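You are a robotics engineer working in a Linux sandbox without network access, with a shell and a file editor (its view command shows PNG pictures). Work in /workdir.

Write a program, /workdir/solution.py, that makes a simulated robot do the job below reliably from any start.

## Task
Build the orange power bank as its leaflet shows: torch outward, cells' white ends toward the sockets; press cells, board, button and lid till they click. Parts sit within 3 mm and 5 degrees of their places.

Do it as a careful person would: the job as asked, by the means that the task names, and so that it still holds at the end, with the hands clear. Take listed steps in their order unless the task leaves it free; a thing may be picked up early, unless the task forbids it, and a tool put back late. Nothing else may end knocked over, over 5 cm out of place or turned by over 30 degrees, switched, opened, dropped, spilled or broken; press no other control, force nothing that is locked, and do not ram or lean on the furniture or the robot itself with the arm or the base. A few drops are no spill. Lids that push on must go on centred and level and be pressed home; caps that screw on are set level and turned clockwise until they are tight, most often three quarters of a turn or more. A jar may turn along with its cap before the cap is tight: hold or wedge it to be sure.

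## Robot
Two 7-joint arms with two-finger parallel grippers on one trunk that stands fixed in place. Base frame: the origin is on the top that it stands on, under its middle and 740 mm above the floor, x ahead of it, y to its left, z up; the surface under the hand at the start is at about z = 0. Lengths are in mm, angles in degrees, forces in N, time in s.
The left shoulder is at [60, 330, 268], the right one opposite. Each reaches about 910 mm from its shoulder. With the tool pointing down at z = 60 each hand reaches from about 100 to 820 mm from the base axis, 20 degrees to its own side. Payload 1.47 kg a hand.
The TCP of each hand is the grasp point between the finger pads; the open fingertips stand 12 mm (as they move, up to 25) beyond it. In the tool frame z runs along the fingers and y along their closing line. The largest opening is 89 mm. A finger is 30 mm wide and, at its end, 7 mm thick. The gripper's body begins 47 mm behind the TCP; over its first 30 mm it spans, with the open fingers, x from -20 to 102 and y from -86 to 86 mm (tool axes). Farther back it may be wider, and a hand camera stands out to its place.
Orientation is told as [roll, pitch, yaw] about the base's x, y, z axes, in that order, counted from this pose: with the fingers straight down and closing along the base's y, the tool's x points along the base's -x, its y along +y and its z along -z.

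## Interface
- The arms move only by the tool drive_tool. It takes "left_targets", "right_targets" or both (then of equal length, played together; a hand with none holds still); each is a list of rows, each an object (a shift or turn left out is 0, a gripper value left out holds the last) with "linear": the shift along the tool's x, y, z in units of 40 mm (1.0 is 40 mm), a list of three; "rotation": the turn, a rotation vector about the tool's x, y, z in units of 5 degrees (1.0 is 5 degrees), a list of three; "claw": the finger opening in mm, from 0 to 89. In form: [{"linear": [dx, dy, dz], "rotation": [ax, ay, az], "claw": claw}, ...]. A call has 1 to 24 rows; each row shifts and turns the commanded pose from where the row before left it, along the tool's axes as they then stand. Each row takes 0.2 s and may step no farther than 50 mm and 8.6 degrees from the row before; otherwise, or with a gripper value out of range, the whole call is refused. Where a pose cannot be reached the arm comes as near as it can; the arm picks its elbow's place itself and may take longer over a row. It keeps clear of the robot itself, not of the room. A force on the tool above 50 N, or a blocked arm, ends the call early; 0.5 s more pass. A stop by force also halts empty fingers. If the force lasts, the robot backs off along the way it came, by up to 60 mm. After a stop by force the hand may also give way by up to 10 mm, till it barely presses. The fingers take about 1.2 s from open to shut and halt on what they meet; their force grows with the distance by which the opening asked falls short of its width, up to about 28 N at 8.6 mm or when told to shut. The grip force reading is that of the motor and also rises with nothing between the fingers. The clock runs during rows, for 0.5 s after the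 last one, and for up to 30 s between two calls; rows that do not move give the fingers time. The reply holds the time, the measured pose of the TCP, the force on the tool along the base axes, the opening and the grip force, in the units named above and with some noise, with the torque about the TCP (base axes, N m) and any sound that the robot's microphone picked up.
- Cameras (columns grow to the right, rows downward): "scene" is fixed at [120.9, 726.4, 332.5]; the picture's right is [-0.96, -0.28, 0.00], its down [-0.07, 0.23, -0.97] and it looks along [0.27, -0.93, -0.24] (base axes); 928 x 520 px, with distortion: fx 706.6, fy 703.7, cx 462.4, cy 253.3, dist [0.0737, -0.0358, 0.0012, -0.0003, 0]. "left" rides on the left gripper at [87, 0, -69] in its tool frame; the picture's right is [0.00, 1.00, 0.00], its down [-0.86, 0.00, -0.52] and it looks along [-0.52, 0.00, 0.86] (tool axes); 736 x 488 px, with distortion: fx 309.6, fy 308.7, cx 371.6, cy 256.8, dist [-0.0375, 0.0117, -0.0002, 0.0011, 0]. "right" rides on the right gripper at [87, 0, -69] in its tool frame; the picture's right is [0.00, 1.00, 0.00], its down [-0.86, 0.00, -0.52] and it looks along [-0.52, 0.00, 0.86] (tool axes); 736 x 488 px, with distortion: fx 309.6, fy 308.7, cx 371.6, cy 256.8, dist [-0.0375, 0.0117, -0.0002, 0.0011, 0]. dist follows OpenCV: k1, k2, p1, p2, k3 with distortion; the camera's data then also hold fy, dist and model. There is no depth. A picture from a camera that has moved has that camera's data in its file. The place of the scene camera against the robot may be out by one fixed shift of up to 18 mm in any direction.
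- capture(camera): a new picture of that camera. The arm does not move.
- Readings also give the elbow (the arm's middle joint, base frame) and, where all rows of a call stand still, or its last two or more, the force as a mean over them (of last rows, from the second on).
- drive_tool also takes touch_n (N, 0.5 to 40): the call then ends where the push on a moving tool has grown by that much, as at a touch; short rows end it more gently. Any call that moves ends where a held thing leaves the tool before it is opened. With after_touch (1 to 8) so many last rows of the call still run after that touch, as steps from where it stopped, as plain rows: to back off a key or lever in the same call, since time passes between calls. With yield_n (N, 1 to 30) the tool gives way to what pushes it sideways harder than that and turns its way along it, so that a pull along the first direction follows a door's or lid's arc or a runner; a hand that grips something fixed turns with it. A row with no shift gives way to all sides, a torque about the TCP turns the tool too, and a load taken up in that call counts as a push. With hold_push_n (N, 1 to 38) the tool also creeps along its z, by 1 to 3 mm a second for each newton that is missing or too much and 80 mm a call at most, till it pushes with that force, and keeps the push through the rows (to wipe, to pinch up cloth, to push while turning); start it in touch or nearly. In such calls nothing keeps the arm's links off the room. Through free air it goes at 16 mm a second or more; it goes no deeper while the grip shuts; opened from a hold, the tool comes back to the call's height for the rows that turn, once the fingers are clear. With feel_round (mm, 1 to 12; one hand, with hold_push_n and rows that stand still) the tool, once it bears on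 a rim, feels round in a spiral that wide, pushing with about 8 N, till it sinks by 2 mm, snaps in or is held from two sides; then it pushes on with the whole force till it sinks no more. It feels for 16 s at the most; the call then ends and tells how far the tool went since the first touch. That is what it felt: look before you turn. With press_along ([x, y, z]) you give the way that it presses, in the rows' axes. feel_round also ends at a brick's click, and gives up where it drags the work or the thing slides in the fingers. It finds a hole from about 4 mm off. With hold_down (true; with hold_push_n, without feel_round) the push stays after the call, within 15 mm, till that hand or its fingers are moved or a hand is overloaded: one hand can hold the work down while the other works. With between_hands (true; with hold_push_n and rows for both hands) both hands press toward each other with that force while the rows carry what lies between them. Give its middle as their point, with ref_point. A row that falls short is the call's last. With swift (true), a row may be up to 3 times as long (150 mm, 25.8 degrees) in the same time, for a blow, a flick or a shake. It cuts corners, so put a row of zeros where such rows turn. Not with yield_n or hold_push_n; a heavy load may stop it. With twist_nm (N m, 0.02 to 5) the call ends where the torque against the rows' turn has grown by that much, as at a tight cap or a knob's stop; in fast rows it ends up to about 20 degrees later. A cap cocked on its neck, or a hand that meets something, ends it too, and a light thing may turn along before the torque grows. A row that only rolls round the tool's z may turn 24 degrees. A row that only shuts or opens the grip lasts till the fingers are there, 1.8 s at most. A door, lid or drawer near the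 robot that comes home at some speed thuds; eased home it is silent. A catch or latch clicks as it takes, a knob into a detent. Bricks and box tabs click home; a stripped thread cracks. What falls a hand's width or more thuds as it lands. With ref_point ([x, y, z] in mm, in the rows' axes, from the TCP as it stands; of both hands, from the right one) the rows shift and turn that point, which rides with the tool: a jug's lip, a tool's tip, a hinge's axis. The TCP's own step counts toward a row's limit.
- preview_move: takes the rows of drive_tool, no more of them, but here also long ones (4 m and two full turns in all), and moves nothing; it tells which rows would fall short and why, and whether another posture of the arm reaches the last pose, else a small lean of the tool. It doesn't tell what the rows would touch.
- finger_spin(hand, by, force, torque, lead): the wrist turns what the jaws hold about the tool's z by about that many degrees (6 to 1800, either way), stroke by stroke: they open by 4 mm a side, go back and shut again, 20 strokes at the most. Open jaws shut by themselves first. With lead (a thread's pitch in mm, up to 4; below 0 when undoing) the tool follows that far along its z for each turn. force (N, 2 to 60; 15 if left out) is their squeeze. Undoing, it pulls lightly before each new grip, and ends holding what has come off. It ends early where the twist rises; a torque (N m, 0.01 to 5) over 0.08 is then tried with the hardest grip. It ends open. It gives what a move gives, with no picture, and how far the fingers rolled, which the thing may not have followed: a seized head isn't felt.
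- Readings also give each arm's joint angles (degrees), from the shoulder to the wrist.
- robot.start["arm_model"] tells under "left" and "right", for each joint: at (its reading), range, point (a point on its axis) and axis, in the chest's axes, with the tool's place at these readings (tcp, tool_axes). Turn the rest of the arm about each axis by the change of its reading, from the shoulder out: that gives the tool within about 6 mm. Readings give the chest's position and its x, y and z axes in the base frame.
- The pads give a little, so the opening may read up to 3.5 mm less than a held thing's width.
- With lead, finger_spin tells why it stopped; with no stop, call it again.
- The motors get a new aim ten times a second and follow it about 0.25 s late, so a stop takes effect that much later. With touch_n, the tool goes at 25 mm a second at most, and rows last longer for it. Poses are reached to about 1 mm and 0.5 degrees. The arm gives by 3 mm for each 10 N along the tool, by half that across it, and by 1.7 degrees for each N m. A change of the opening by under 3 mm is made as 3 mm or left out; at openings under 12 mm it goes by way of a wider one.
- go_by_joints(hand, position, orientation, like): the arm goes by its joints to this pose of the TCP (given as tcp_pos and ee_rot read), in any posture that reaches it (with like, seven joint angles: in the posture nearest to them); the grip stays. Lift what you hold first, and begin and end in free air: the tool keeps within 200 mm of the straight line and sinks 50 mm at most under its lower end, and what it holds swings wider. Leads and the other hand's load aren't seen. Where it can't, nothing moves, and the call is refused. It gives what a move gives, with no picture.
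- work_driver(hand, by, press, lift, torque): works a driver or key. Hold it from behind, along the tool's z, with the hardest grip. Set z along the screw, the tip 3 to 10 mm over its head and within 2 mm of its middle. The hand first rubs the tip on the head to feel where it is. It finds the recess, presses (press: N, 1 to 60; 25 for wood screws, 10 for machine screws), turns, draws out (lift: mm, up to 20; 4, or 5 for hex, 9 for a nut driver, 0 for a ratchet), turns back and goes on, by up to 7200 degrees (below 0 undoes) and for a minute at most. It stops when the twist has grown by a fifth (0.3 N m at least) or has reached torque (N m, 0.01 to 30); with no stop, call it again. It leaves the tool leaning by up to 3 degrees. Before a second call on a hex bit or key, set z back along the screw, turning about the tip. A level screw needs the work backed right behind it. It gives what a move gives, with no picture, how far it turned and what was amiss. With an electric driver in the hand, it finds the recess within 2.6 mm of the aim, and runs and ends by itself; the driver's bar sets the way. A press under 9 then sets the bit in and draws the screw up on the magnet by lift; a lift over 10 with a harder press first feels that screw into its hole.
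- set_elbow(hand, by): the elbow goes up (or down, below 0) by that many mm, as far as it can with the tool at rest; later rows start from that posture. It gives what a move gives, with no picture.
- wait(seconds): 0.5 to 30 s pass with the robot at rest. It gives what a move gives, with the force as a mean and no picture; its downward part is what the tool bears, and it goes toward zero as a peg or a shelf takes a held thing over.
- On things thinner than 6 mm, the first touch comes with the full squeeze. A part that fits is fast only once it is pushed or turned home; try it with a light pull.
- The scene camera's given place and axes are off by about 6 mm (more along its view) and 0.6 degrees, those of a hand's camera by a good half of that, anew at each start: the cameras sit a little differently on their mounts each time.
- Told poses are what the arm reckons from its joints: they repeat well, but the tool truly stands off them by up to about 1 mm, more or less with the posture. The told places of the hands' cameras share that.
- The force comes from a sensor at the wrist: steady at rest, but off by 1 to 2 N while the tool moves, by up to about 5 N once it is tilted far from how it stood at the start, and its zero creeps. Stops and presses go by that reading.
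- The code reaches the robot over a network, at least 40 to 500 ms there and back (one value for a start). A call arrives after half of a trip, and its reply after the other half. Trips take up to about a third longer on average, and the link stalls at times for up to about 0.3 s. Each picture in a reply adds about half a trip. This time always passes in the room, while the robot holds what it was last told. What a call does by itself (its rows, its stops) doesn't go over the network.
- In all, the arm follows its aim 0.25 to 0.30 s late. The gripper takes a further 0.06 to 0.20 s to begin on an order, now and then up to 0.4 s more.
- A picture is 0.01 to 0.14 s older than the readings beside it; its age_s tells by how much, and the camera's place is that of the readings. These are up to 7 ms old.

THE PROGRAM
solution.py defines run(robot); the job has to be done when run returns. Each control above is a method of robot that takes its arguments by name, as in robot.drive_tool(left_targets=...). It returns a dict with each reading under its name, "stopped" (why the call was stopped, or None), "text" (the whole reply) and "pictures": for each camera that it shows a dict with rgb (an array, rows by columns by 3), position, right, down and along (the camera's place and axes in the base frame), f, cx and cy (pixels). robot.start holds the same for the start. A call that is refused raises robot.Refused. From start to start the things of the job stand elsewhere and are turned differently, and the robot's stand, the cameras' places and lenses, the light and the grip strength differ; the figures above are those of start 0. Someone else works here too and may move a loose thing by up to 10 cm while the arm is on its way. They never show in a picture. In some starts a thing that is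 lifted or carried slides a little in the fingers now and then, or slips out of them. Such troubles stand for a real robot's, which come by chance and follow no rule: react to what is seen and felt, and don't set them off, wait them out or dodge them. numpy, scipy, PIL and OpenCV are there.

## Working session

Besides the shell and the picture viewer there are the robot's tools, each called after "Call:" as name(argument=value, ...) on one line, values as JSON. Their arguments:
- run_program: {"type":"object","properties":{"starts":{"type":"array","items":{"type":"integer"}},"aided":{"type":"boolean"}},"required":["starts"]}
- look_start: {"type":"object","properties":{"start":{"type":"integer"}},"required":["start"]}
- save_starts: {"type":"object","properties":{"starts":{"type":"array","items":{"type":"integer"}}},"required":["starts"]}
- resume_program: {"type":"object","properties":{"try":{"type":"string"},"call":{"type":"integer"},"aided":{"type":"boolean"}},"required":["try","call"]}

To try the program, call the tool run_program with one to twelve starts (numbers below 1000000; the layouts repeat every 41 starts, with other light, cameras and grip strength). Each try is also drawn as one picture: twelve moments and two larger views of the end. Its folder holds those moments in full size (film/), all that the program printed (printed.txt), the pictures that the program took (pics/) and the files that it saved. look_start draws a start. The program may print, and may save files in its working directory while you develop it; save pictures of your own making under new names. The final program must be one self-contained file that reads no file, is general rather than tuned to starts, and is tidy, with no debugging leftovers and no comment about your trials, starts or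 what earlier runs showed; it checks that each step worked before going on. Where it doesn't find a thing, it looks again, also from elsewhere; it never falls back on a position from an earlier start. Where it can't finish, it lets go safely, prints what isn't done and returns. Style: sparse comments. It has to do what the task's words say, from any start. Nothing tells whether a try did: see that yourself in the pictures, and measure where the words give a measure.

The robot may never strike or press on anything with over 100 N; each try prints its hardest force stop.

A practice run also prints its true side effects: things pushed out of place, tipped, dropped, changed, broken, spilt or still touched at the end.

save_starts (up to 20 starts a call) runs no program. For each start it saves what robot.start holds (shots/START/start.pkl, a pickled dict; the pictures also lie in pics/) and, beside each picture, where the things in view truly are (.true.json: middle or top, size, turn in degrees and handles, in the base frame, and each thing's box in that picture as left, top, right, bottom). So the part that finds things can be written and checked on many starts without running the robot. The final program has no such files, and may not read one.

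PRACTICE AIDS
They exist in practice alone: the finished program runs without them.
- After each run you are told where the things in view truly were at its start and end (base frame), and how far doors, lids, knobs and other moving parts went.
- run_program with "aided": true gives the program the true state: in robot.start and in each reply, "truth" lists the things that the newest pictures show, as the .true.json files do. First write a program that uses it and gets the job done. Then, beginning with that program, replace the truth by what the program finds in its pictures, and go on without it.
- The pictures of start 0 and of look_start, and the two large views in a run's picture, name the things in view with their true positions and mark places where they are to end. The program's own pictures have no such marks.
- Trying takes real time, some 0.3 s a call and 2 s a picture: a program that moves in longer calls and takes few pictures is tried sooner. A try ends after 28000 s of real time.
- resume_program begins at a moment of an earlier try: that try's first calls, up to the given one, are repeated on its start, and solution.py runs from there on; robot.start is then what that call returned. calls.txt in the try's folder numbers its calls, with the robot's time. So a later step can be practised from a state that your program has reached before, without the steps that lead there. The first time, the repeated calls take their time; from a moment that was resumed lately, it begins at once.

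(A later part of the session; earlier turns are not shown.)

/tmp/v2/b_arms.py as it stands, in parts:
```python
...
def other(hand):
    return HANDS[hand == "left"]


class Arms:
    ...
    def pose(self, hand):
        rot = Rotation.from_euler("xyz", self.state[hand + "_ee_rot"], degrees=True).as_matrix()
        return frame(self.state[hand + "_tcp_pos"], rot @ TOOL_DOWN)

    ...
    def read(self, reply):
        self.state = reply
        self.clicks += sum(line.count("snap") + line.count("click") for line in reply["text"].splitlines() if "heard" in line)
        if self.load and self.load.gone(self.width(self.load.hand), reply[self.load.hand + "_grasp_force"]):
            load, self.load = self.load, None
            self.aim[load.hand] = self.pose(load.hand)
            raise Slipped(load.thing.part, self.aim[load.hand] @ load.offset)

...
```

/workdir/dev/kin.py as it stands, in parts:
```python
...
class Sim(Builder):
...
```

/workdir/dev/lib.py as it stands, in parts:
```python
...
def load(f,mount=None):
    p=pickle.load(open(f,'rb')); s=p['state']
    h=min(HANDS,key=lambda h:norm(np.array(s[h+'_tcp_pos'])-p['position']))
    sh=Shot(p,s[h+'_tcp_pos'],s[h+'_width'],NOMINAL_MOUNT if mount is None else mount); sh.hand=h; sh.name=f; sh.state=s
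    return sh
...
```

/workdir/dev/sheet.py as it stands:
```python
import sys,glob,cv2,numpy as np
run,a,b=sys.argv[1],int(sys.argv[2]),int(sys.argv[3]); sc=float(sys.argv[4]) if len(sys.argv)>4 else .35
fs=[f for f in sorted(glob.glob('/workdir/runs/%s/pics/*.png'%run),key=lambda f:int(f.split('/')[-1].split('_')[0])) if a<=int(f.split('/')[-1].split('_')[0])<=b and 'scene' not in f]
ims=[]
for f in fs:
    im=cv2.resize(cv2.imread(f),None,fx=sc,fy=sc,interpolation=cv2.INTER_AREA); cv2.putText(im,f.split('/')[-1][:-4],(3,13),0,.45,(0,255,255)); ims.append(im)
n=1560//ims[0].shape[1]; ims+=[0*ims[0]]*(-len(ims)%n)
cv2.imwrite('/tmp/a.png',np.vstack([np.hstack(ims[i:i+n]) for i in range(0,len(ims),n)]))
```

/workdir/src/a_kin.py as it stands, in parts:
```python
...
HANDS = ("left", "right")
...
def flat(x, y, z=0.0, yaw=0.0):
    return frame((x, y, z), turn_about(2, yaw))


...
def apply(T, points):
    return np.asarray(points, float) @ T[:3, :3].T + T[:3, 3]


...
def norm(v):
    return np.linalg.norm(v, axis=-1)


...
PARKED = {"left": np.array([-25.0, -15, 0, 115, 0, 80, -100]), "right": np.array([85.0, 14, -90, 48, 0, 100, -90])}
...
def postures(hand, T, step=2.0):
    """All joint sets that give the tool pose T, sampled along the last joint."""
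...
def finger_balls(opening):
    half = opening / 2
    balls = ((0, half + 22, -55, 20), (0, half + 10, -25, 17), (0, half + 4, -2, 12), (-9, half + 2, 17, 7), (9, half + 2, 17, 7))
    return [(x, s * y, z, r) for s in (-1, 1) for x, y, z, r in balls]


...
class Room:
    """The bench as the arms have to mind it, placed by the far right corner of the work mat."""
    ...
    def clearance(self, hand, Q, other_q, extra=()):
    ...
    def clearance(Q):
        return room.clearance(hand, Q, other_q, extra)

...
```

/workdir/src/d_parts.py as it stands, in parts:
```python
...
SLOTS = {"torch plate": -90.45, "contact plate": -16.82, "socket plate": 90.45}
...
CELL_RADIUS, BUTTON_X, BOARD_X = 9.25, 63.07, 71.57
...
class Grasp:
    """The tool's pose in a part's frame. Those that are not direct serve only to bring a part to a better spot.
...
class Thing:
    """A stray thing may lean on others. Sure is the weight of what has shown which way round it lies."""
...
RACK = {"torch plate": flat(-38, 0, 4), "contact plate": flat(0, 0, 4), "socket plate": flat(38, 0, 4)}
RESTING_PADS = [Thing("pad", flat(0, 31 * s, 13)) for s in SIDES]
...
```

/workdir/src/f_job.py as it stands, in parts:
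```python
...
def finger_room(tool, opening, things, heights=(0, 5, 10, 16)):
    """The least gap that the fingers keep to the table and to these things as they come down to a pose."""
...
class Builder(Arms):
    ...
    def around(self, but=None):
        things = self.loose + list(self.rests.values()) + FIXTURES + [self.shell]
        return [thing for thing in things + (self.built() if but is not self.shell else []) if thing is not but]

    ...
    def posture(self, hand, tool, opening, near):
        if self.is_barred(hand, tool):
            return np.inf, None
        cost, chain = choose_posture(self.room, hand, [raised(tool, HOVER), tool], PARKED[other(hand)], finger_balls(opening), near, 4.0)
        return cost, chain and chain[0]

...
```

```bash
cd /workdir && python3 - <<'E'
import json,glob
seen={}
for f in glob.glob('shots/29/pics/*.true.json'):
    d=json.load(open(f))
    for t in (d if isinstance(d,list) else d.get('things',d)):
        seen[(t['name'],tuple(t['centre']))]=t
for k,t in seen.items(): print(t['name'],t['centre'],t.get('yaw'),t.get('size'))
E
ls dev; python3 - <<'E'
import pickle
L=pickle.load(open('/workdir/dev/layouts.pkl','rb')); print(type(L),len(L)); 
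k=list(L)[0] if isinstance(L,dict) else 0
print(k,L[k])
E
```

```text
orange bank shell [263.0, -376.0, 6.0] -93.0 [188.0, 46.0, 12.0]
white torch plate [67.0, -430.0, 15.0] -81.0 [2.0, 41.0, 21.0]
blue contact plate [74.0, -467.0, 15.0] -81.0 [2.0, 41.0, 21.0]
black socket plate [80.0, -505.0, 15.0] -81.0 [2.0, 41.0, 21.0]
grey foam pad [363.0, -544.0, 15.0] -92.0 [64.0, 39.0, 3.0]
grey foam pad [425.0, -547.0, 15.0] -92.0 [64.0, 39.0, 3.0]
green battery cell [171.0, -316.0, 9.0] 106.0 [64.0, 18.0, 18.0]
green battery cell [398.0, -113.0, 9.0] 77.0 [64.0, 18.0, 18.0]
green battery cell [166.0, -443.0, 9.0] -6.0 [64.0, 18.0, 18.0]
green battery cell [389.0, -206.0, 9.0] 26.0 [64.0, 18.0, 18.0]
red power board [248.0, -529.0, 17.0] -85.0 [30.0, 39.0, 8.0]
yellow push button [357.0, -659.0, 7.0] -92.0 [12.0, 12.0, 14.0]
orange bank lid [388.0, -396.0, 7.0] -86.0 [188.0, 46.0, 15.0]
grey plate rest [74.0, -467.0, 5.0] -81.0 [104.0, 52.0, 10.0]
white cell rest [255.0, -205.0, 3.0] -90.0 [60.0, 150.0, 6.0]
power board rest [248.0, -529.0, 7.0] -85.0 [48.0, 56.0, 13.0]
b1.py
base.py
body0.py
bundle.py
cam0.py
clr.py
dbg.py
dev.py
drift.py
e1.py
e10.py
e11.py
e12.py
e2.py
e3.py
e4.py
e5.py
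e6.py
e7.py
e8.py
e9.py
ed.py
elb.py
embed.py
embeds.py
endcheck.py
f1.py
f2.py
f3.py
f4.py
f5.py
f6.py
f7.py
f8.py
final_071.py
fr.py
g1.py
g2.py
h1.py
h2.py
h3.py
h4.py
h5.py
hd.py
k1.py
k2.py
kin.py
kin0.py
l1.py
last.py
layouts.pkl
lb.py
lib.py
lift.py
loadst.py
mc.py
mounts.pkl
n.sh
off.py
p1.py
p2.py
p3.py
p4.py
p5.py
p6.py
pb.py
pr.py
q1.py
reach.py
ref.py
ref2.py
ref3.py
s.py
sb.py
sheet.py
shellerr.py
shellfit.pkl
show.sh
slips.py
sum.sh
sv.py
sv1.py
t1.py
t2.py
t3.py
t_b.py
t_pad.py
t_re.py
t_sh.py
t_shove.py
t_way.py
tilts.py
truth.py
unused.py
v.py
wall.py
x1.py
x2.py
x3.py
x4.py
x5.py
x6.py
xp.py
<class 'dict'> 20
3 ((np.float64(455.0), np.float64(-670.0)), [('lid', array([[ 1.05286693e-02,  9.99944572e-01, -2.55425560e-05,
         3.71099104e+02],
       [-9.99944572e-01,  1.05286686e-02, -2.77098490e-05,
        -3.81321479e+02],
       [-2.74393840e-05,  2.58328880e-05,  9.99999999e-01,
        -2.30549723e-02],
       [ 0.00000000e+00,  0.00000000e+00,  0.00000000e+00,
         1.00000000e+00]])), ('cell', array([[-7.60213655e-01, -6.49673147e-01, -1.25693107e-06,
         2.75924673e+02],
       [ 6.49673147e-01, -7.60213655e-01,  3.48031750e-06,
        -8.90158438e+01],
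       [-3.21660499e-06,  1.82919052e-06,  1.00000000e+00,
         1.01540622e+01],
       [ 0.00000000e+00,  0.00000000e+00,  0.00000000e+00,
         1.00000000e+00]])), ('cell', array([[ 5.38722541e-01,  8.42483248e-01, -3.95299596e-07,
         1.24930130e+02],
       [-8.42483248e-01,  5.38722541e-01,  5.82499912e-06,
        -1.45101839e+02],
       [ 5.12042098e-06, -2.80502504e-06,  1.00000000e+00,
         1.00945280e+01],
       [ 0.00000000e+00,  0.00000000e+00,  0.00000000e+00,
         1.00000000e+00]])), ('cell', array([[-7.06107001e-02,  9.97503949e-01, -5.99064274e-07,
         4.32436006e+02],
       [-9.97503949e-01, -7.06107001e-02,  1.52693791e-05,
        -4.56900616e+02],
       [ 1.51889656e-05,  1.67575052e-06,  1.00000000e+00,
         1.03231775e+01],
       [ 0.00000000e+00,  0.00000000e+00,  0.00000000e+00,
         1.00000000e+00]])), ('cell', array([[ 4.25024834e-01, -9.05181689e-01,  1.54129119e-05,
         8.09536438e+01],
       [ 9.05181688e-01,  4.25024835e-01,  3.14180768e-05,
        -5.00444550e+02],
       [-3.49899382e-05,  5.98022731e-07,  9.99999999e-01,
         9.67800342e+00],
       [ 0.00000000e+00,  0.00000000e+00,  0.00000000e+00,
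         1.00000000e+00]])), ('torch plate', array([[-2.26945898e-01,  9.73907367e-01,  1.02327663e-05,
         2.17836107e+02],
       [-9.73907366e-01, -2.26945898e-01,  3.65193942e-05,
        -5.06710125e+02],
       [ 3.78887913e-05, -1.67783976e-06,  9.99999999e-01,
         4.10240031e+00],
       [ 0.00000000e+00,  0.00000000e+00,  0.00000000e+00,
         1.00000000e+00]])), ('contact plate', array([[-2.16535127e-01,  9.76274827e-01,  1.06607912e-05,
         2.10288304e+02],
       [-9.76274827e-01, -2.16535127e-01,  2.63908805e-05,
        -5.43535830e+02],
       [ 2.80731881e-05, -4.69330943e-06,  1.00000000e+00,
         4.01442153e+00],
       [ 0.00000000e+00,  0.00000000e+00,  0.00000000e+00,
         1.00000000e+00]])), ('socket plate', array([[-2.17418909e-01,  9.76078387e-01,  1.03775263e-05,
         2.02101013e+02],
       [-9.76078387e-01, -2.17418909e-01,  3.46518006e-05,
        -5.81073942e+02],
       [ 3.60791441e-05, -2.59532246e-06,  9.99999999e-01,
         4.06493046e+00],
       [ 0.00000000e+00,  0.00000000e+00,  0.00000000e+00,
         1.00000000e+00]])), ('board', array([[-4.67658556e-02,  9.98905879e-01, -8.36293733e-06,
         2.94701376e+02],
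       [-9.98905879e-01, -4.67658556e-02, -4.94885629e-06,
        -5.39590654e+02],
       [-5.33454156e-06,  8.12234976e-06,  1.00000000e+00,
         1.30122771e+01],
       [ 0.00000000e+00,  0.00000000e+00,  0.00000000e+00,
         1.00000000e+00]])), ('button', array([[-8.68493272e-01, -4.95700954e-01,  1.06167198e-06,
         2.12789455e+02],
       [ 4.95700954e-01, -8.68493272e-01,  2.82866707e-06,
        -6.46951473e+02],
       [-4.80117994e-07,  2.98295014e-06,  1.00000000e+00,
        -3.24025931e-03],
       [ 0.00000000e+00,  0.00000000e+00,  0.00000000e+00,
         1.00000000e+00]])), ('pad', array([[-2.49960349e-02, -9.99687550e-01, -1.07765861e-05,
         4.25473278e+02],
       [ 9.99687549e-01, -2.49960343e-02, -5.14880119e-05,
        -5.54261659e+02],
       [ 5.12025526e-05, -1.20602151e-05,  9.99999999e-01,
         1.30949946e+01],
       [ 0.00000000e+00,  0.00000000e+00,  0.00000000e+00,
         1.00000000e+00]])), ('pad', array([[-8.36052403e-03, -9.99965050e-01,  2.10352454e-05,
         3.61902182e+02],
       [ 9.99965049e-01, -8.36052502e-03, -4.72825953e-05,
        -5.54652500e+02],
       [ 4.74568085e-05,  2.06392030e-05,  9.99999999e-01,
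         1.30730075e+01],
       [ 0.00000000e+00,  0.00000000e+00,  0.00000000e+00,
         1.00000000e+00]])), ('cell rest', array([[ 1.40333792e-03, -9.99999015e-01,  1.92344076e-06,
         2.54247985e+02],
       [ 9.99999015e-01,  1.40333796e-03,  1.96151140e-05,
        -2.05043313e+02],
       [-1.96177940e-05,  1.89591223e-06,  1.00000000e+00,
        -2.93501319e-02],
       [ 0.00000000e+00,  0.00000000e+00,  0.00000000e+00,
         1.00000000e+00]])), ('plate rest', array([[-2.16609441e-01,  9.76258342e-01,  5.32506158e-06,
         2.10308536e+02],
       [-9.76258342e-01, -2.16609441e-01,  1.32016411e-05,
        -5.43542367e+02],
       [ 1.40416708e-05, -2.33903569e-06,  1.00000000e+00,
         6.83843885e-03],
       [ 0.00000000e+00,  0.00000000e+00,  0.00000000e+00,
         1.00000000e+00]])), ('board rest', array([[-4.67658556e-02,  9.98905879e-01, -8.36293733e-06,
         2.94738898e+02],
       [-9.98905879e-01, -4.67658556e-02, -4.94885629e-06,
        -5.38791465e+02],
       [-5.33454156e-06,  8.12234976e-06,  1.00000000e+00,
         1.22814163e-02],
       [ 0.00000000e+00,  0.00000000e+00,  0.00000000e+00,
         1.00000000e+00]])), ('pad rest', array([[-1.08831285e-02, -9.99940777e-01,  1.86197636e-05,
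         3.94545304e+02],
       [ 9.99940777e-01, -1.08831289e-02, -2.01950476e-05,
        -5.55083091e+02],
       [ 2.03964929e-05,  1.83988755e-05,  1.00000000e+00,
         4.50236144e-02],
       [ 0.00000000e+00,  0.00000000e+00,  0.00000000e+00,
         1.00000000e+00]])), ('mast', array([[ 1., -0.,  0.,  0.],
       [ 0.,  1.,  0.,  0.],
       [ 0.,  0.,  1.,  0.],
       [ 0.,  0.,  0.,  1.]])), ('arm base', array([[  1.,  -0.,   0.,  60.],
       [  0.,   1.,   0., 330.],
       [  0.,   0.,   1.,   0.],
       [  0.,   0.,   0.,   1.]])), ('arm base', array([[   1.,   -0.,    0.,   60.],
       [   0.,    1.,    0., -330.],
       [   0.,    0.,    1.,    0.],
       [   0.,    0.,    0.,    1.]])), ('shell', array([[ 7.37165779e-01, -6.75711932e-01,  2.60294416e-06,
         2.34354994e+02],
       [ 6.75711932e-01,  7.37165779e-01,  4.88806843e-06,
        -3.68864915e+02],
       [-5.22172752e-06, -1.84447635e-06,  1.00000000e+00,
         9.70568892e-02],
       [ 0.00000000e+00,  0.00000000e+00,  0.00000000e+00,
         1.00000000e+00]]))])
```

```bash
cd /workdir && cp -r src src_076 && cat > dev/n29.py <<'E'
import sys
sys.argv=sys.argv[:1]
__name__='x'
exec(open('/workdir/dev/kin.py').read())
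def lay29(rest=(74,-467,-81)):
    room=Room((455,-670))
    r=Thing('plate rest',flat(*rest[:2],0,rest[2]))
    T=[Thing('shell',flat(263,-376,0,-93)),r]+[Thing(k,r.pose@p) for k,p in RACK.items()]
    pr=Thing('pad rest',flat(394,-545.5,0,-92)); T+=[pr]+[Thing('pad',pr.pose@p.pose) for p in RESTING_PADS]
    T+=[Thing('cell',flat(x,y,CELL_RADIUS,a)) for x,y,a in ((171,-316,106),(398,-113,77),(166,-443,-6),(389,-206,26))]
    T+=[Thing('board',flat(248,-529,13,-85)),Thing('board rest',flat(248,-529,0,-85)),Thing('button',flat(357,-659)),Thing('lid',flat(388,-396,0,-86)),Thing('cell rest',flat(255,-205,0,-90))]
    return room,T
E
cat > /tmp/t.py <<'E'
exec(open('/workdir/dev/n29.py').read())
room,T=lay29(); B=Sim(room,T)
for th in [t for t in B.loose if t.kind in SLOTS]:
    print(th.kind, th.pose[:3,3])
    for lean in (0,-12,12,-24,24,-36,36,-48,48,-60,60):
      for yaw in (-90,90):
        g=Grasp(2.5,11-abs(lean)/20,yaw,0,lean)
        tool=th.pose@g.pose
        fr=finger_room(tool,14,B.around(th))
        out=[]
        for h in HANDS:
            Q=postures(h,tool,2.0)
            gap=room.clearance(h,Q,PARKED[other(h)],finger_balls(14)) if len(Q) else np.array([-99])
            c,_=B.posture(h,tool,14,None)
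            out.append('%s n%d gap %.0f cost %.0f'%(h,len(Q),gap.max(),c))
        print('  lean',lean,'yaw',yaw,'room %.1f'%fr,out)
E
python3 /tmp/t.py
```

```text
torch plate [  68.1 -429.5    4. ]
  lean 0 yaw -90 room -25.9 ['left n0 gap -99 cost inf', 'right n120 gap -33 cost inf']
  lean 0 yaw 90 room -25.9 ['left n0 gap -99 cost inf', 'right n120 gap -33 cost inf']
  lean -12 yaw -90 room -24.4 ['left n0 gap -99 cost inf', 'right n117 gap -32 cost inf']
  lean -12 yaw 90 room -18.9 ['left n0 gap -99 cost inf', 'right n137 gap -26 cost inf']
  lean 12 yaw -90 room -18.9 ['left n0 gap -99 cost inf', 'right n145 gap -26 cost inf']
  lean 12 yaw 90 room -24.4 ['left n0 gap -99 cost inf', 'right n131 gap -32 cost inf']
  lean -24 yaw -90 room -16.6 ['left n0 gap -99 cost inf', 'right n168 gap -24 cost inf']
  lean -24 yaw 90 room -7.2 ['left n0 gap -99 cost inf', 'right n163 gap -15 cost inf']
  lean 24 yaw -90 room -7.2 ['left n0 gap -99 cost inf', 'right n177 gap -15 cost inf']
  lean 24 yaw 90 room -16.6 ['left n0 gap -99 cost inf', 'right n182 gap -24 cost inf']
  lean -36 yaw -90 room -6.2 ['left n0 gap -99 cost inf', 'right n181 gap -12 cost inf']
  lean -36 yaw 90 room -2.8 ['left n0 gap -99 cost inf', 'right n210 gap -1 cost inf']
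  lean 36 yaw -90 room -2.6 ['left n0 gap -99 cost inf', 'right n214 gap -1 cost inf']
  lean 36 yaw 90 room -6.4 ['left n0 gap -99 cost inf', 'right n192 gap -12 cost inf']
  lean -48 yaw -90 room -4.2 ['left n0 gap -99 cost inf', 'right n272 gap -9 cost inf']
  lean -48 yaw 90 room 1.9 ['left n0 gap -99 cost inf', 'right n280 gap -9 cost inf']
  lean 48 yaw -90 room 2.0 ['left n0 gap -99 cost inf', 'right n277 gap 12 cost 84']
  lean 48 yaw 90 room -4.4 ['left n0 gap -99 cost inf', 'right n267 gap -1 cost inf']
  lean -60 yaw -90 room -1.0 ['left n0 gap -99 cost inf', 'right n273 gap -35 cost inf']
  lean -60 yaw 90 room 3.1 ['left n0 gap -99 cost inf', 'right n272 gap -35 cost inf']
  lean 60 yaw -90 room 3.1 ['left n0 gap -99 cost inf', 'right n267 gap 17 cost 53']
  lean 60 yaw 90 room -1.3 ['left n0 gap -99 cost inf', 'right n268 gap 9 cost 82']
contact plate [  74. -467.    4.]
  lean 0 yaw -90 room 4.9 ['left n0 gap -99 cost inf', 'right n147 gap 5 cost inf']
  lean 0 yaw 90 room 4.9 ['left n0 gap -99 cost inf', 'right n153 gap 5 cost inf']
  lean -12 yaw -90 room 4.9 ['left n0 gap -99 cost inf', 'right n156 gap 6 cost 128']
  lean -12 yaw 90 room 4.9 ['left n0 gap -99 cost inf', 'right n151 gap 9 cost 114']
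  lean 12 yaw -90 room 4.9 ['left n0 gap -99 cost inf', 'right n165 gap 9 cost 114']
  lean 12 yaw 90 room 4.9 ['left n0 gap -99 cost inf', 'right n170 gap 6 cost 128']
  lean -24 yaw -90 room 4.2 ['left n0 gap -99 cost inf', 'right n155 gap 10 cost 107']
  lean -24 yaw 90 room 4.2 ['left n0 gap -99 cost inf', 'right n158 gap 17 cost 82']
  lean 24 yaw -90 room 4.6 ['left n0 gap -99 cost inf', 'right n167 gap 17 cost 82']
  lean 24 yaw 90 room 4.6 ['left n0 gap -99 cost inf', 'right n169 gap 10 cost 106']
  lean -36 yaw -90 room 3.5 ['left n0 gap -99 cost inf', 'right n215 gap 16 cost 77']
  lean -36 yaw 90 room 3.5 ['left n0 gap -99 cost inf', 'right n262 gap 16 cost 62']
  lean 36 yaw -90 room 4.0 ['left n0 gap -99 cost inf', 'right n264 gap 27 cost 48']
  lean 36 yaw 90 room 4.0 ['left n0 gap -99 cost inf', 'right n213 gap 18 cost 73']
  lean -48 yaw -90 room -18.6 ['left n0 gap -99 cost inf', 'right n263 gap -9 cost inf']
  lean -48 yaw 90 room 3.1 ['left n0 gap -99 cost inf', 'right n267 gap -9 cost inf']
  lean 48 yaw -90 room 3.1 ['left n0 gap -99 cost inf', 'right n262 gap 36 cost 14']
  lean 48 yaw 90 room 3.1 ['left n0 gap -99 cost inf', 'right n258 gap 26 cost 37']
  lean -60 yaw -90 room -18.7 ['left n0 gap -99 cost inf', 'right n256 gap -35 cost inf']
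  lean -60 yaw 90 room 3.1 ['left n0 gap -99 cost inf', 'right n257 gap -35 cost inf']
  lean 60 yaw -90 room 3.1 ['left n0 gap -99 cost inf', 'right n252 gap 22 cost 21']
  lean 60 yaw 90 room 3.1 ['left n0 gap -99 cost inf', 'right n252 gap 22 cost 24']
socket plate [  79.9 -504.5    4. ]
  lean 0 yaw -90 room 4.9 ['left n0 gap -99 cost inf', 'right n129 gap 43 cost 35']
  lean 0 yaw 90 room 4.9 ['left n0 gap -99 cost inf', 'right n132 gap 43 cost 34']
  lean -12 yaw -90 room 4.9 ['left n0 gap -99 cost inf', 'right n156 gap 43 cost 36']
  lean -12 yaw 90 room 4.9 ['left n0 gap -99 cost inf', 'right n133 gap 46 cost 34']
  lean 12 yaw -90 room 4.9 ['left n0 gap -99 cost inf', 'right n147 gap 46 cost 33']
  lean 12 yaw 90 room 4.9 ['left n0 gap -99 cost inf', 'right n170 gap 43 cost 33']
  lean -24 yaw -90 room 4.2 ['left n0 gap -99 cost inf', 'right n187 gap 41 cost 34']
  lean -24 yaw 90 room 4.2 ['left n0 gap -99 cost inf', 'right n207 gap 41 cost 34']
  lean 24 yaw -90 room 4.6 ['left n0 gap -99 cost inf', 'right n217 gap 51 cost 33']
  lean 24 yaw 90 room 4.6 ['left n0 gap -99 cost inf', 'right n201 gap 47 cost 33']
  lean -36 yaw -90 room 3.5 ['left n0 gap -99 cost inf', 'right n246 gap 16 cost 46']
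  lean -36 yaw 90 room 3.5 ['left n0 gap -99 cost inf', 'right n242 gap 16 cost 40']
  lean 36 yaw -90 room 4.0 ['left n0 gap -99 cost inf', 'right n244 gap 59 cost 15']
  lean 36 yaw 90 room 4.0 ['left n0 gap -99 cost inf', 'right n245 gap 53 cost 21']
  lean -48 yaw -90 room 1.1 ['left n0 gap -99 cost inf', 'right n252 gap -9 cost inf']
  lean -48 yaw 90 room 3.1 ['left n0 gap -99 cost inf', 'right n250 gap -9 cost inf']
  lean 48 yaw -90 room 3.1 ['left n0 gap -99 cost inf', 'right n246 gap 50 cost 5']
  lean 48 yaw 90 room 3.1 ['left n0 gap -99 cost inf', 'right n248 gap 50 cost 7']
  lean -60 yaw -90 room 0.9 ['left n0 gap -99 cost inf', 'right n242 gap -35 cost inf']
  lean -60 yaw 90 room 3.1 ['left n0 gap -99 cost inf', 'right n242 gap -35 cost inf']
  lean 60 yaw -90 room 3.1 ['left n0 gap -99 cost inf', 'right n236 gap 22 cost 21']
  lean 60 yaw 90 room 3.1 ['left n0 gap -99 cost inf', 'right n237 gap 22 cost 20']
```

```bash
cd /workdir && cat dev/last.py; python3 dev/last.py 076_start30 076_start31 076_start32 076_start33 076_start34; for s in 30 31 32 33 34; do wc -l runs/076_start$s/calls.txt; done
```

```text
import sys,glob,cv2,numpy as np
rows=[]
for run in sys.argv[1:]:
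    fs=[f for f in sorted(glob.glob('/workdir/runs/%s/pics/*.png'%run),key=lambda f:int(f.split('/')[-1].split('_')[0])) if 'scene' not in f]
    ims=[]
    for f in (fs[-8],fs[-5],fs[-4],fs[-1]):
        im=cv2.resize(cv2.imread(f),(390,259),interpolation=cv2.INTER_AREA); cv2.putText(im,run[4:]+' '+f.split('/')[-1][:-4],(3,13),0,.45,(0,255,255)); ims.append(im)
    rows.append(np.hstack(ims))
cv2.imwrite('/tmp/a.png',np.vstack(rows))
538 runs/076_start30/calls.txt
559 runs/076_start31/calls.txt
850 runs/076_start32/calls.txt
613 runs/076_start33/calls.txt
528 runs/076_start34/calls.txt
```

View /tmp/a.png

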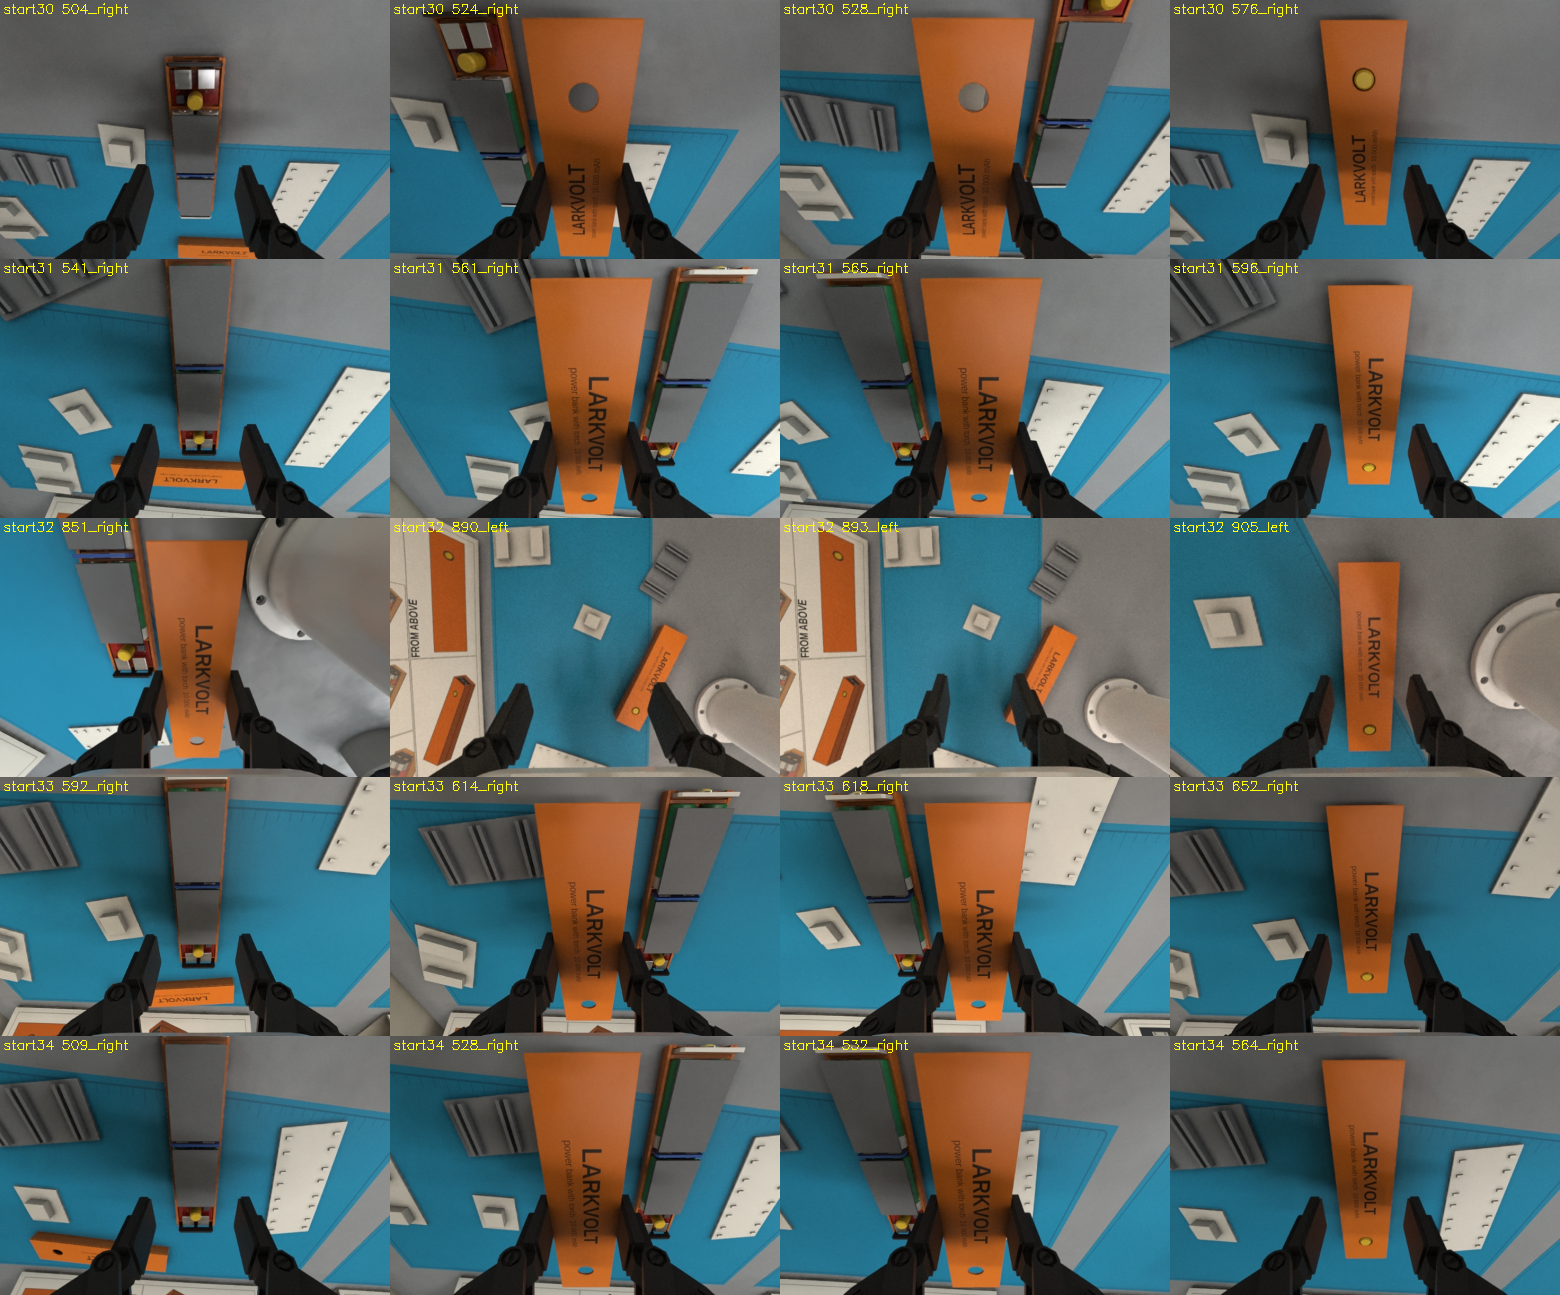

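View /workdir/runs/076_start32/film.png

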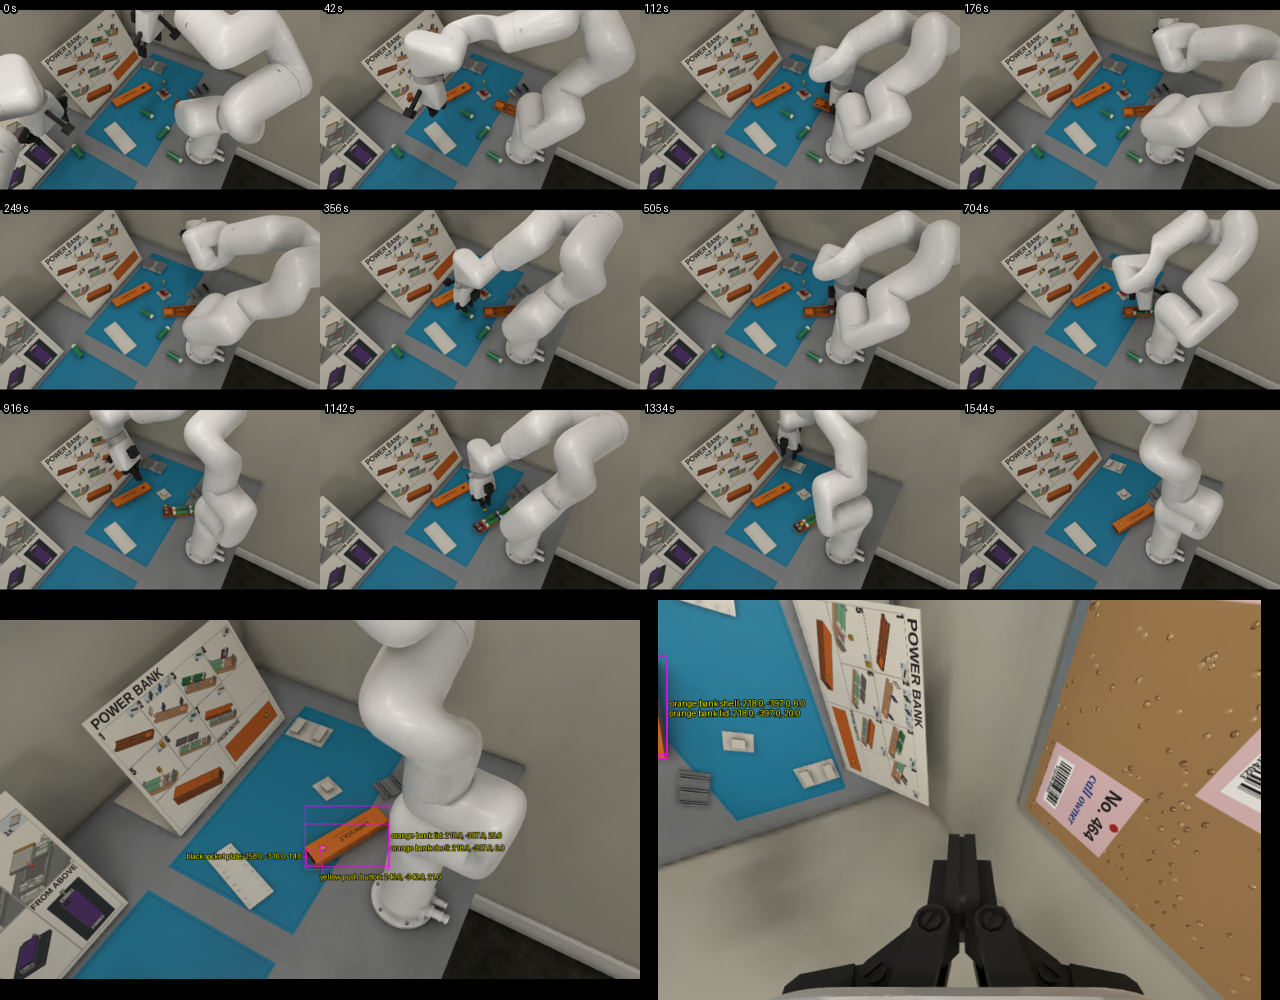

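```bash
cd /workdir && python3 dev/sheet.py 076_start32 500 790 0.3
```

```text
(no output)
```

View /tmp/a.png

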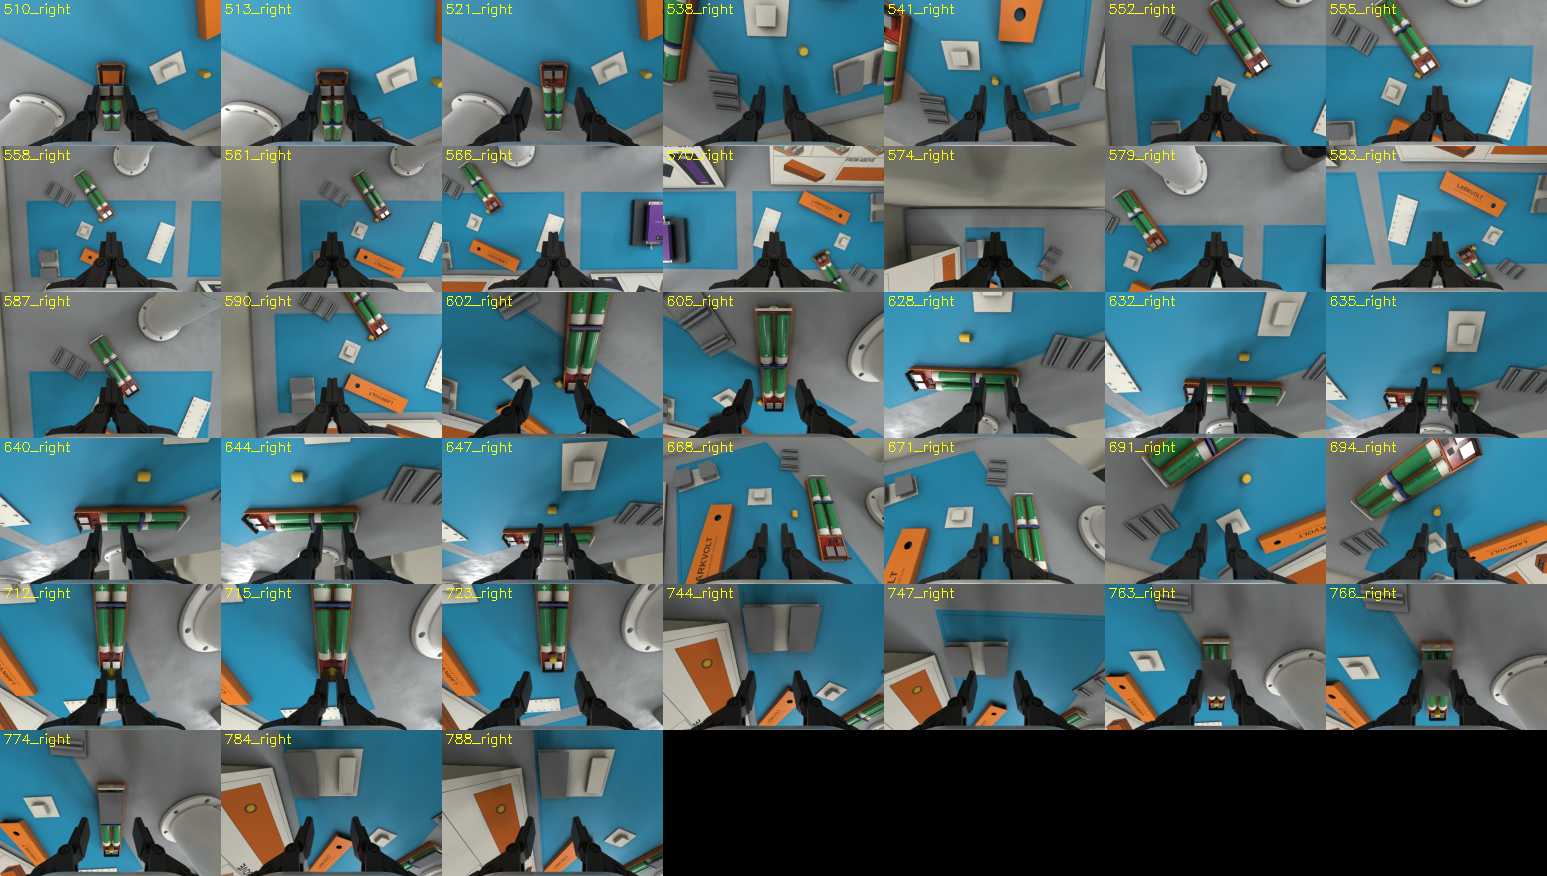

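Call:
save_starts(starts=[20,21,22,23,24,25,26,27,28,30,31,32,33,34])

```text
shots/20: start.pkl, pics/000_scene.true.json, pics/000_right.true.json, pics/000_left.true.json
shots/21: start.pkl, pics/000_scene.true.json, pics/000_right.true.json, pics/000_left.true.json
shots/22: start.pkl, pics/000_scene.true.json, pics/000_right.true.json, pics/000_left.true.json
shots/23: start.pkl, pics/000_scene.true.json, pics/000_right.true.json, pics/000_left.true.json
shots/24: start.pkl, pics/000_scene.true.json, pics/000_right.true.json, pics/000_left.true.json
shots/25: start.pkl, pics/000_scene.true.json, pics/000_right.true.json, pics/000_left.true.json
shots/26: start.pkl, pics/000_scene.true.json, pics/000_right.true.json, pics/000_left.true.json
shots/27: start.pkl, pics/000_scene.true.json, pics/000_right.true.json, pics/000_left.true.json
shots/28: start.pkl, pics/000_scene.true.json, pics/000_right.true.json, pics/000_left.true.json
shots/30: start.pkl, pics/000_scene.true.json, pics/000_right.true.json, pics/000_left.true.json
shots/31: start.pkl, pics/000_scene.true.json, pics/000_right.true.json, pics/000_left.true.json
shots/32: start.pkl, pics/000_scene.true.json, pics/000_right.true.json, pics/000_left.true.json
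shots/33: start.pkl, pics/000_scene.true.json, pics/000_right.true.json, pics/000_left.true.json
shots/34: start.pkl, pics/000_scene.true.json, pics/000_right.true.json, pics/000_left.true.json
```

```bash
cd /workdir && cat > /tmp/t.py <<'E'
exec(open('/workdir/dev/n29.py').read())
import json,glob
NAMES={'bank shell':'shell','bank lid':'lid','battery cell':'cell','push button':'button','cell rest':'cell rest','plate rest':'plate rest','board rest':'board rest','pad rest':'pad rest'}
rows=collections.defaultdict(list)
for s in range(35):
    seen={}
    for f in glob.glob('/workdir/shots/%d/pics/*.true.json'%s):
        d=json.load(open(f))
        for t in (d if isinstance(d,list) else d.get('things',d)): seen[(t['name'],tuple(t['centre']))]=t
    cr=[t for t in seen.values() if 'cell rest' in t['name']]
    ref=cr[0]['centre'] if cr else None
    for t in seen.values():
        k=[v for n,v in NAMES.items() if n in t['name'] and (v!='shell' or True)]
        if not k: continue
        th=Thing(k[0],flat(*t['centre'][:2],0,t['yaw'])); P=apply(th.pose,th.shape.points)
        rows[k[0]].append((s,t['centre'][0],t['centre'][1],t['yaw'],norm(P[:,:2]-[60,-330]).min(),norm(P[:,:2]).min(),P[:,0].min(),(P[:,0].max()-ref[0]-200) if ref else np.nan,(P[:,1].min()-ref[1]+465) if ref else np.nan))
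for k,r in rows.items():
    r=np.array(r); print(k,len(r))
    for j,n,sg in((4,'base',1),(5,'mast',1),(6,'xmin',1),(7,'beyond front',-1),(8,'from mat right',1)):
        o=np.argsort(np.nan_to_num(sg*r[:,j],nan=1e9))[:5]; print('   ',n,[(int(r[i,0]),int(r[i,j])) for i in o])
E
python3 /tmp/t.py
```

```text
shell 35
    base [(23, 70), (2, 83), (21, 93), (15, 106), (3, 123)]
    mast [(23, 80), (9, 91), (19, 100), (7, 112), (15, 125)]
    xmin [(23, 6), (9, 49), (32, 61), (7, 80), (2, 85)]
    beyond front [(17, -52), (12, -62), (16, -104), (20, -134), (25, -136)]
    from mat right [(2, 161), (32, 168), (27, 182), (16, 184), (15, 185)]
cell 138
    base [(32, 88), (21, 96), (16, 99), (29, 101), (5, 102)]
    mast [(27, 81), (12, 85), (14, 93), (0, 96), (13, 99)]
    xmin [(12, 35), (20, 40), (3, 59), (22, 71), (27, 77)]
    beyond front [(12, 85), (24, -5), (27, -6), (18, -18), (12, -21)]
    from mat right [(13, 180), (2, 197), (30, 203), (25, 208), (7, 212)]
button 34
    base [(11, 80), (15, 108), (4, 122), (30, 143), (31, 163)]
    mast [(11, 245), (4, 251), (9, 285), (28, 291), (15, 291)]
    xmin [(11, 57), (21, 70), (4, 123), (15, 142), (30, 197)]
    beyond front [(12, 48), (27, 5), (18, -9), (17, -10), (25, -40)]
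    from mat right [(29, 4), (25, 10), (27, 30), (13, 34), (24, 36)]
lid 35
    base [(27, 87), (20, 106), (8, 213), (3, 287), (26, 290)]
    mast [(27, 146), (14, 254), (20, 261), (15, 310), (26, 314)]
    xmin [(27, 108), (20, 166), (14, 216), (16, 256), (8, 271)]
    beyond front [(2, 44), (12, 22), (15, -4), (25, -12), (17, -15)]
    from mat right [(16, -48), (34, 130), (27, 135), (32, 163), (29, 178)]
pad rest 18
    base [(12, 196), (18, 231), (22, 255), (11, 255), (30, 257)]
    mast [(4, 414), (12, 433), (6, 436), (9, 436), (11, 454)]
    xmin [(12, 255), (18, 284), (8, 302), (11, 309), (22, 314)]
    beyond front [(24, 3), (9, -6), (14, -11), (12, -38), (4, -39)]
    from mat right [(18, -27), (12, 0), (30, 3), (2, 7), (14, 65)]
board rest 25
    base [(16, 163), (10, 214), (1, 228), (0, 235), (29, 237)]
    mast [(0, 326), (33, 355), (10, 362), (31, 376), (6, 381)]
    xmin [(16, 205), (29, 218), (10, 263), (0, 267), (1, 288)]
    beyond front [(12, -37), (15, -39), (34, -112), (18, -115), (14, -132)]
    from mat right [(25, 80), (13, 89), (20, 103), (27, 104), (18, 112)]
plate rest 14
    base [(29, 85), (16, 100), (10, 107), (26, 113), (7, 128)]
    mast [(26, 272), (10, 285), (7, 299), (13, 334), (19, 337)]
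    xmin [(29, 40), (16, 117), (17, 131), (10, 139), (26, 145)]
    beyond front [(20, -218), (13, -222), (7, -258), (17, -298), (16, -332)]
    from mat right [(20, 45), (13, 72), (7, 73), (17, 86), (16, 104)]
cell rest 19
    base [(29, 153), (17, 223), (16, 223), (20, 223), (32, 255)]
    mast [(12, 135), (9, 184), (7, 230), (2, 230), (14, 230)]
    xmin [(12, 132), (29, 180), (9, 181), (34, 221), (14, 230)]
    beyond front [(32, -119), (34, -120), (12, -121), (9, -123), (4, -123)]
    from mat right [(32, 411), (34, 418), (12, 423), (9, 429), (4, 431)]
```

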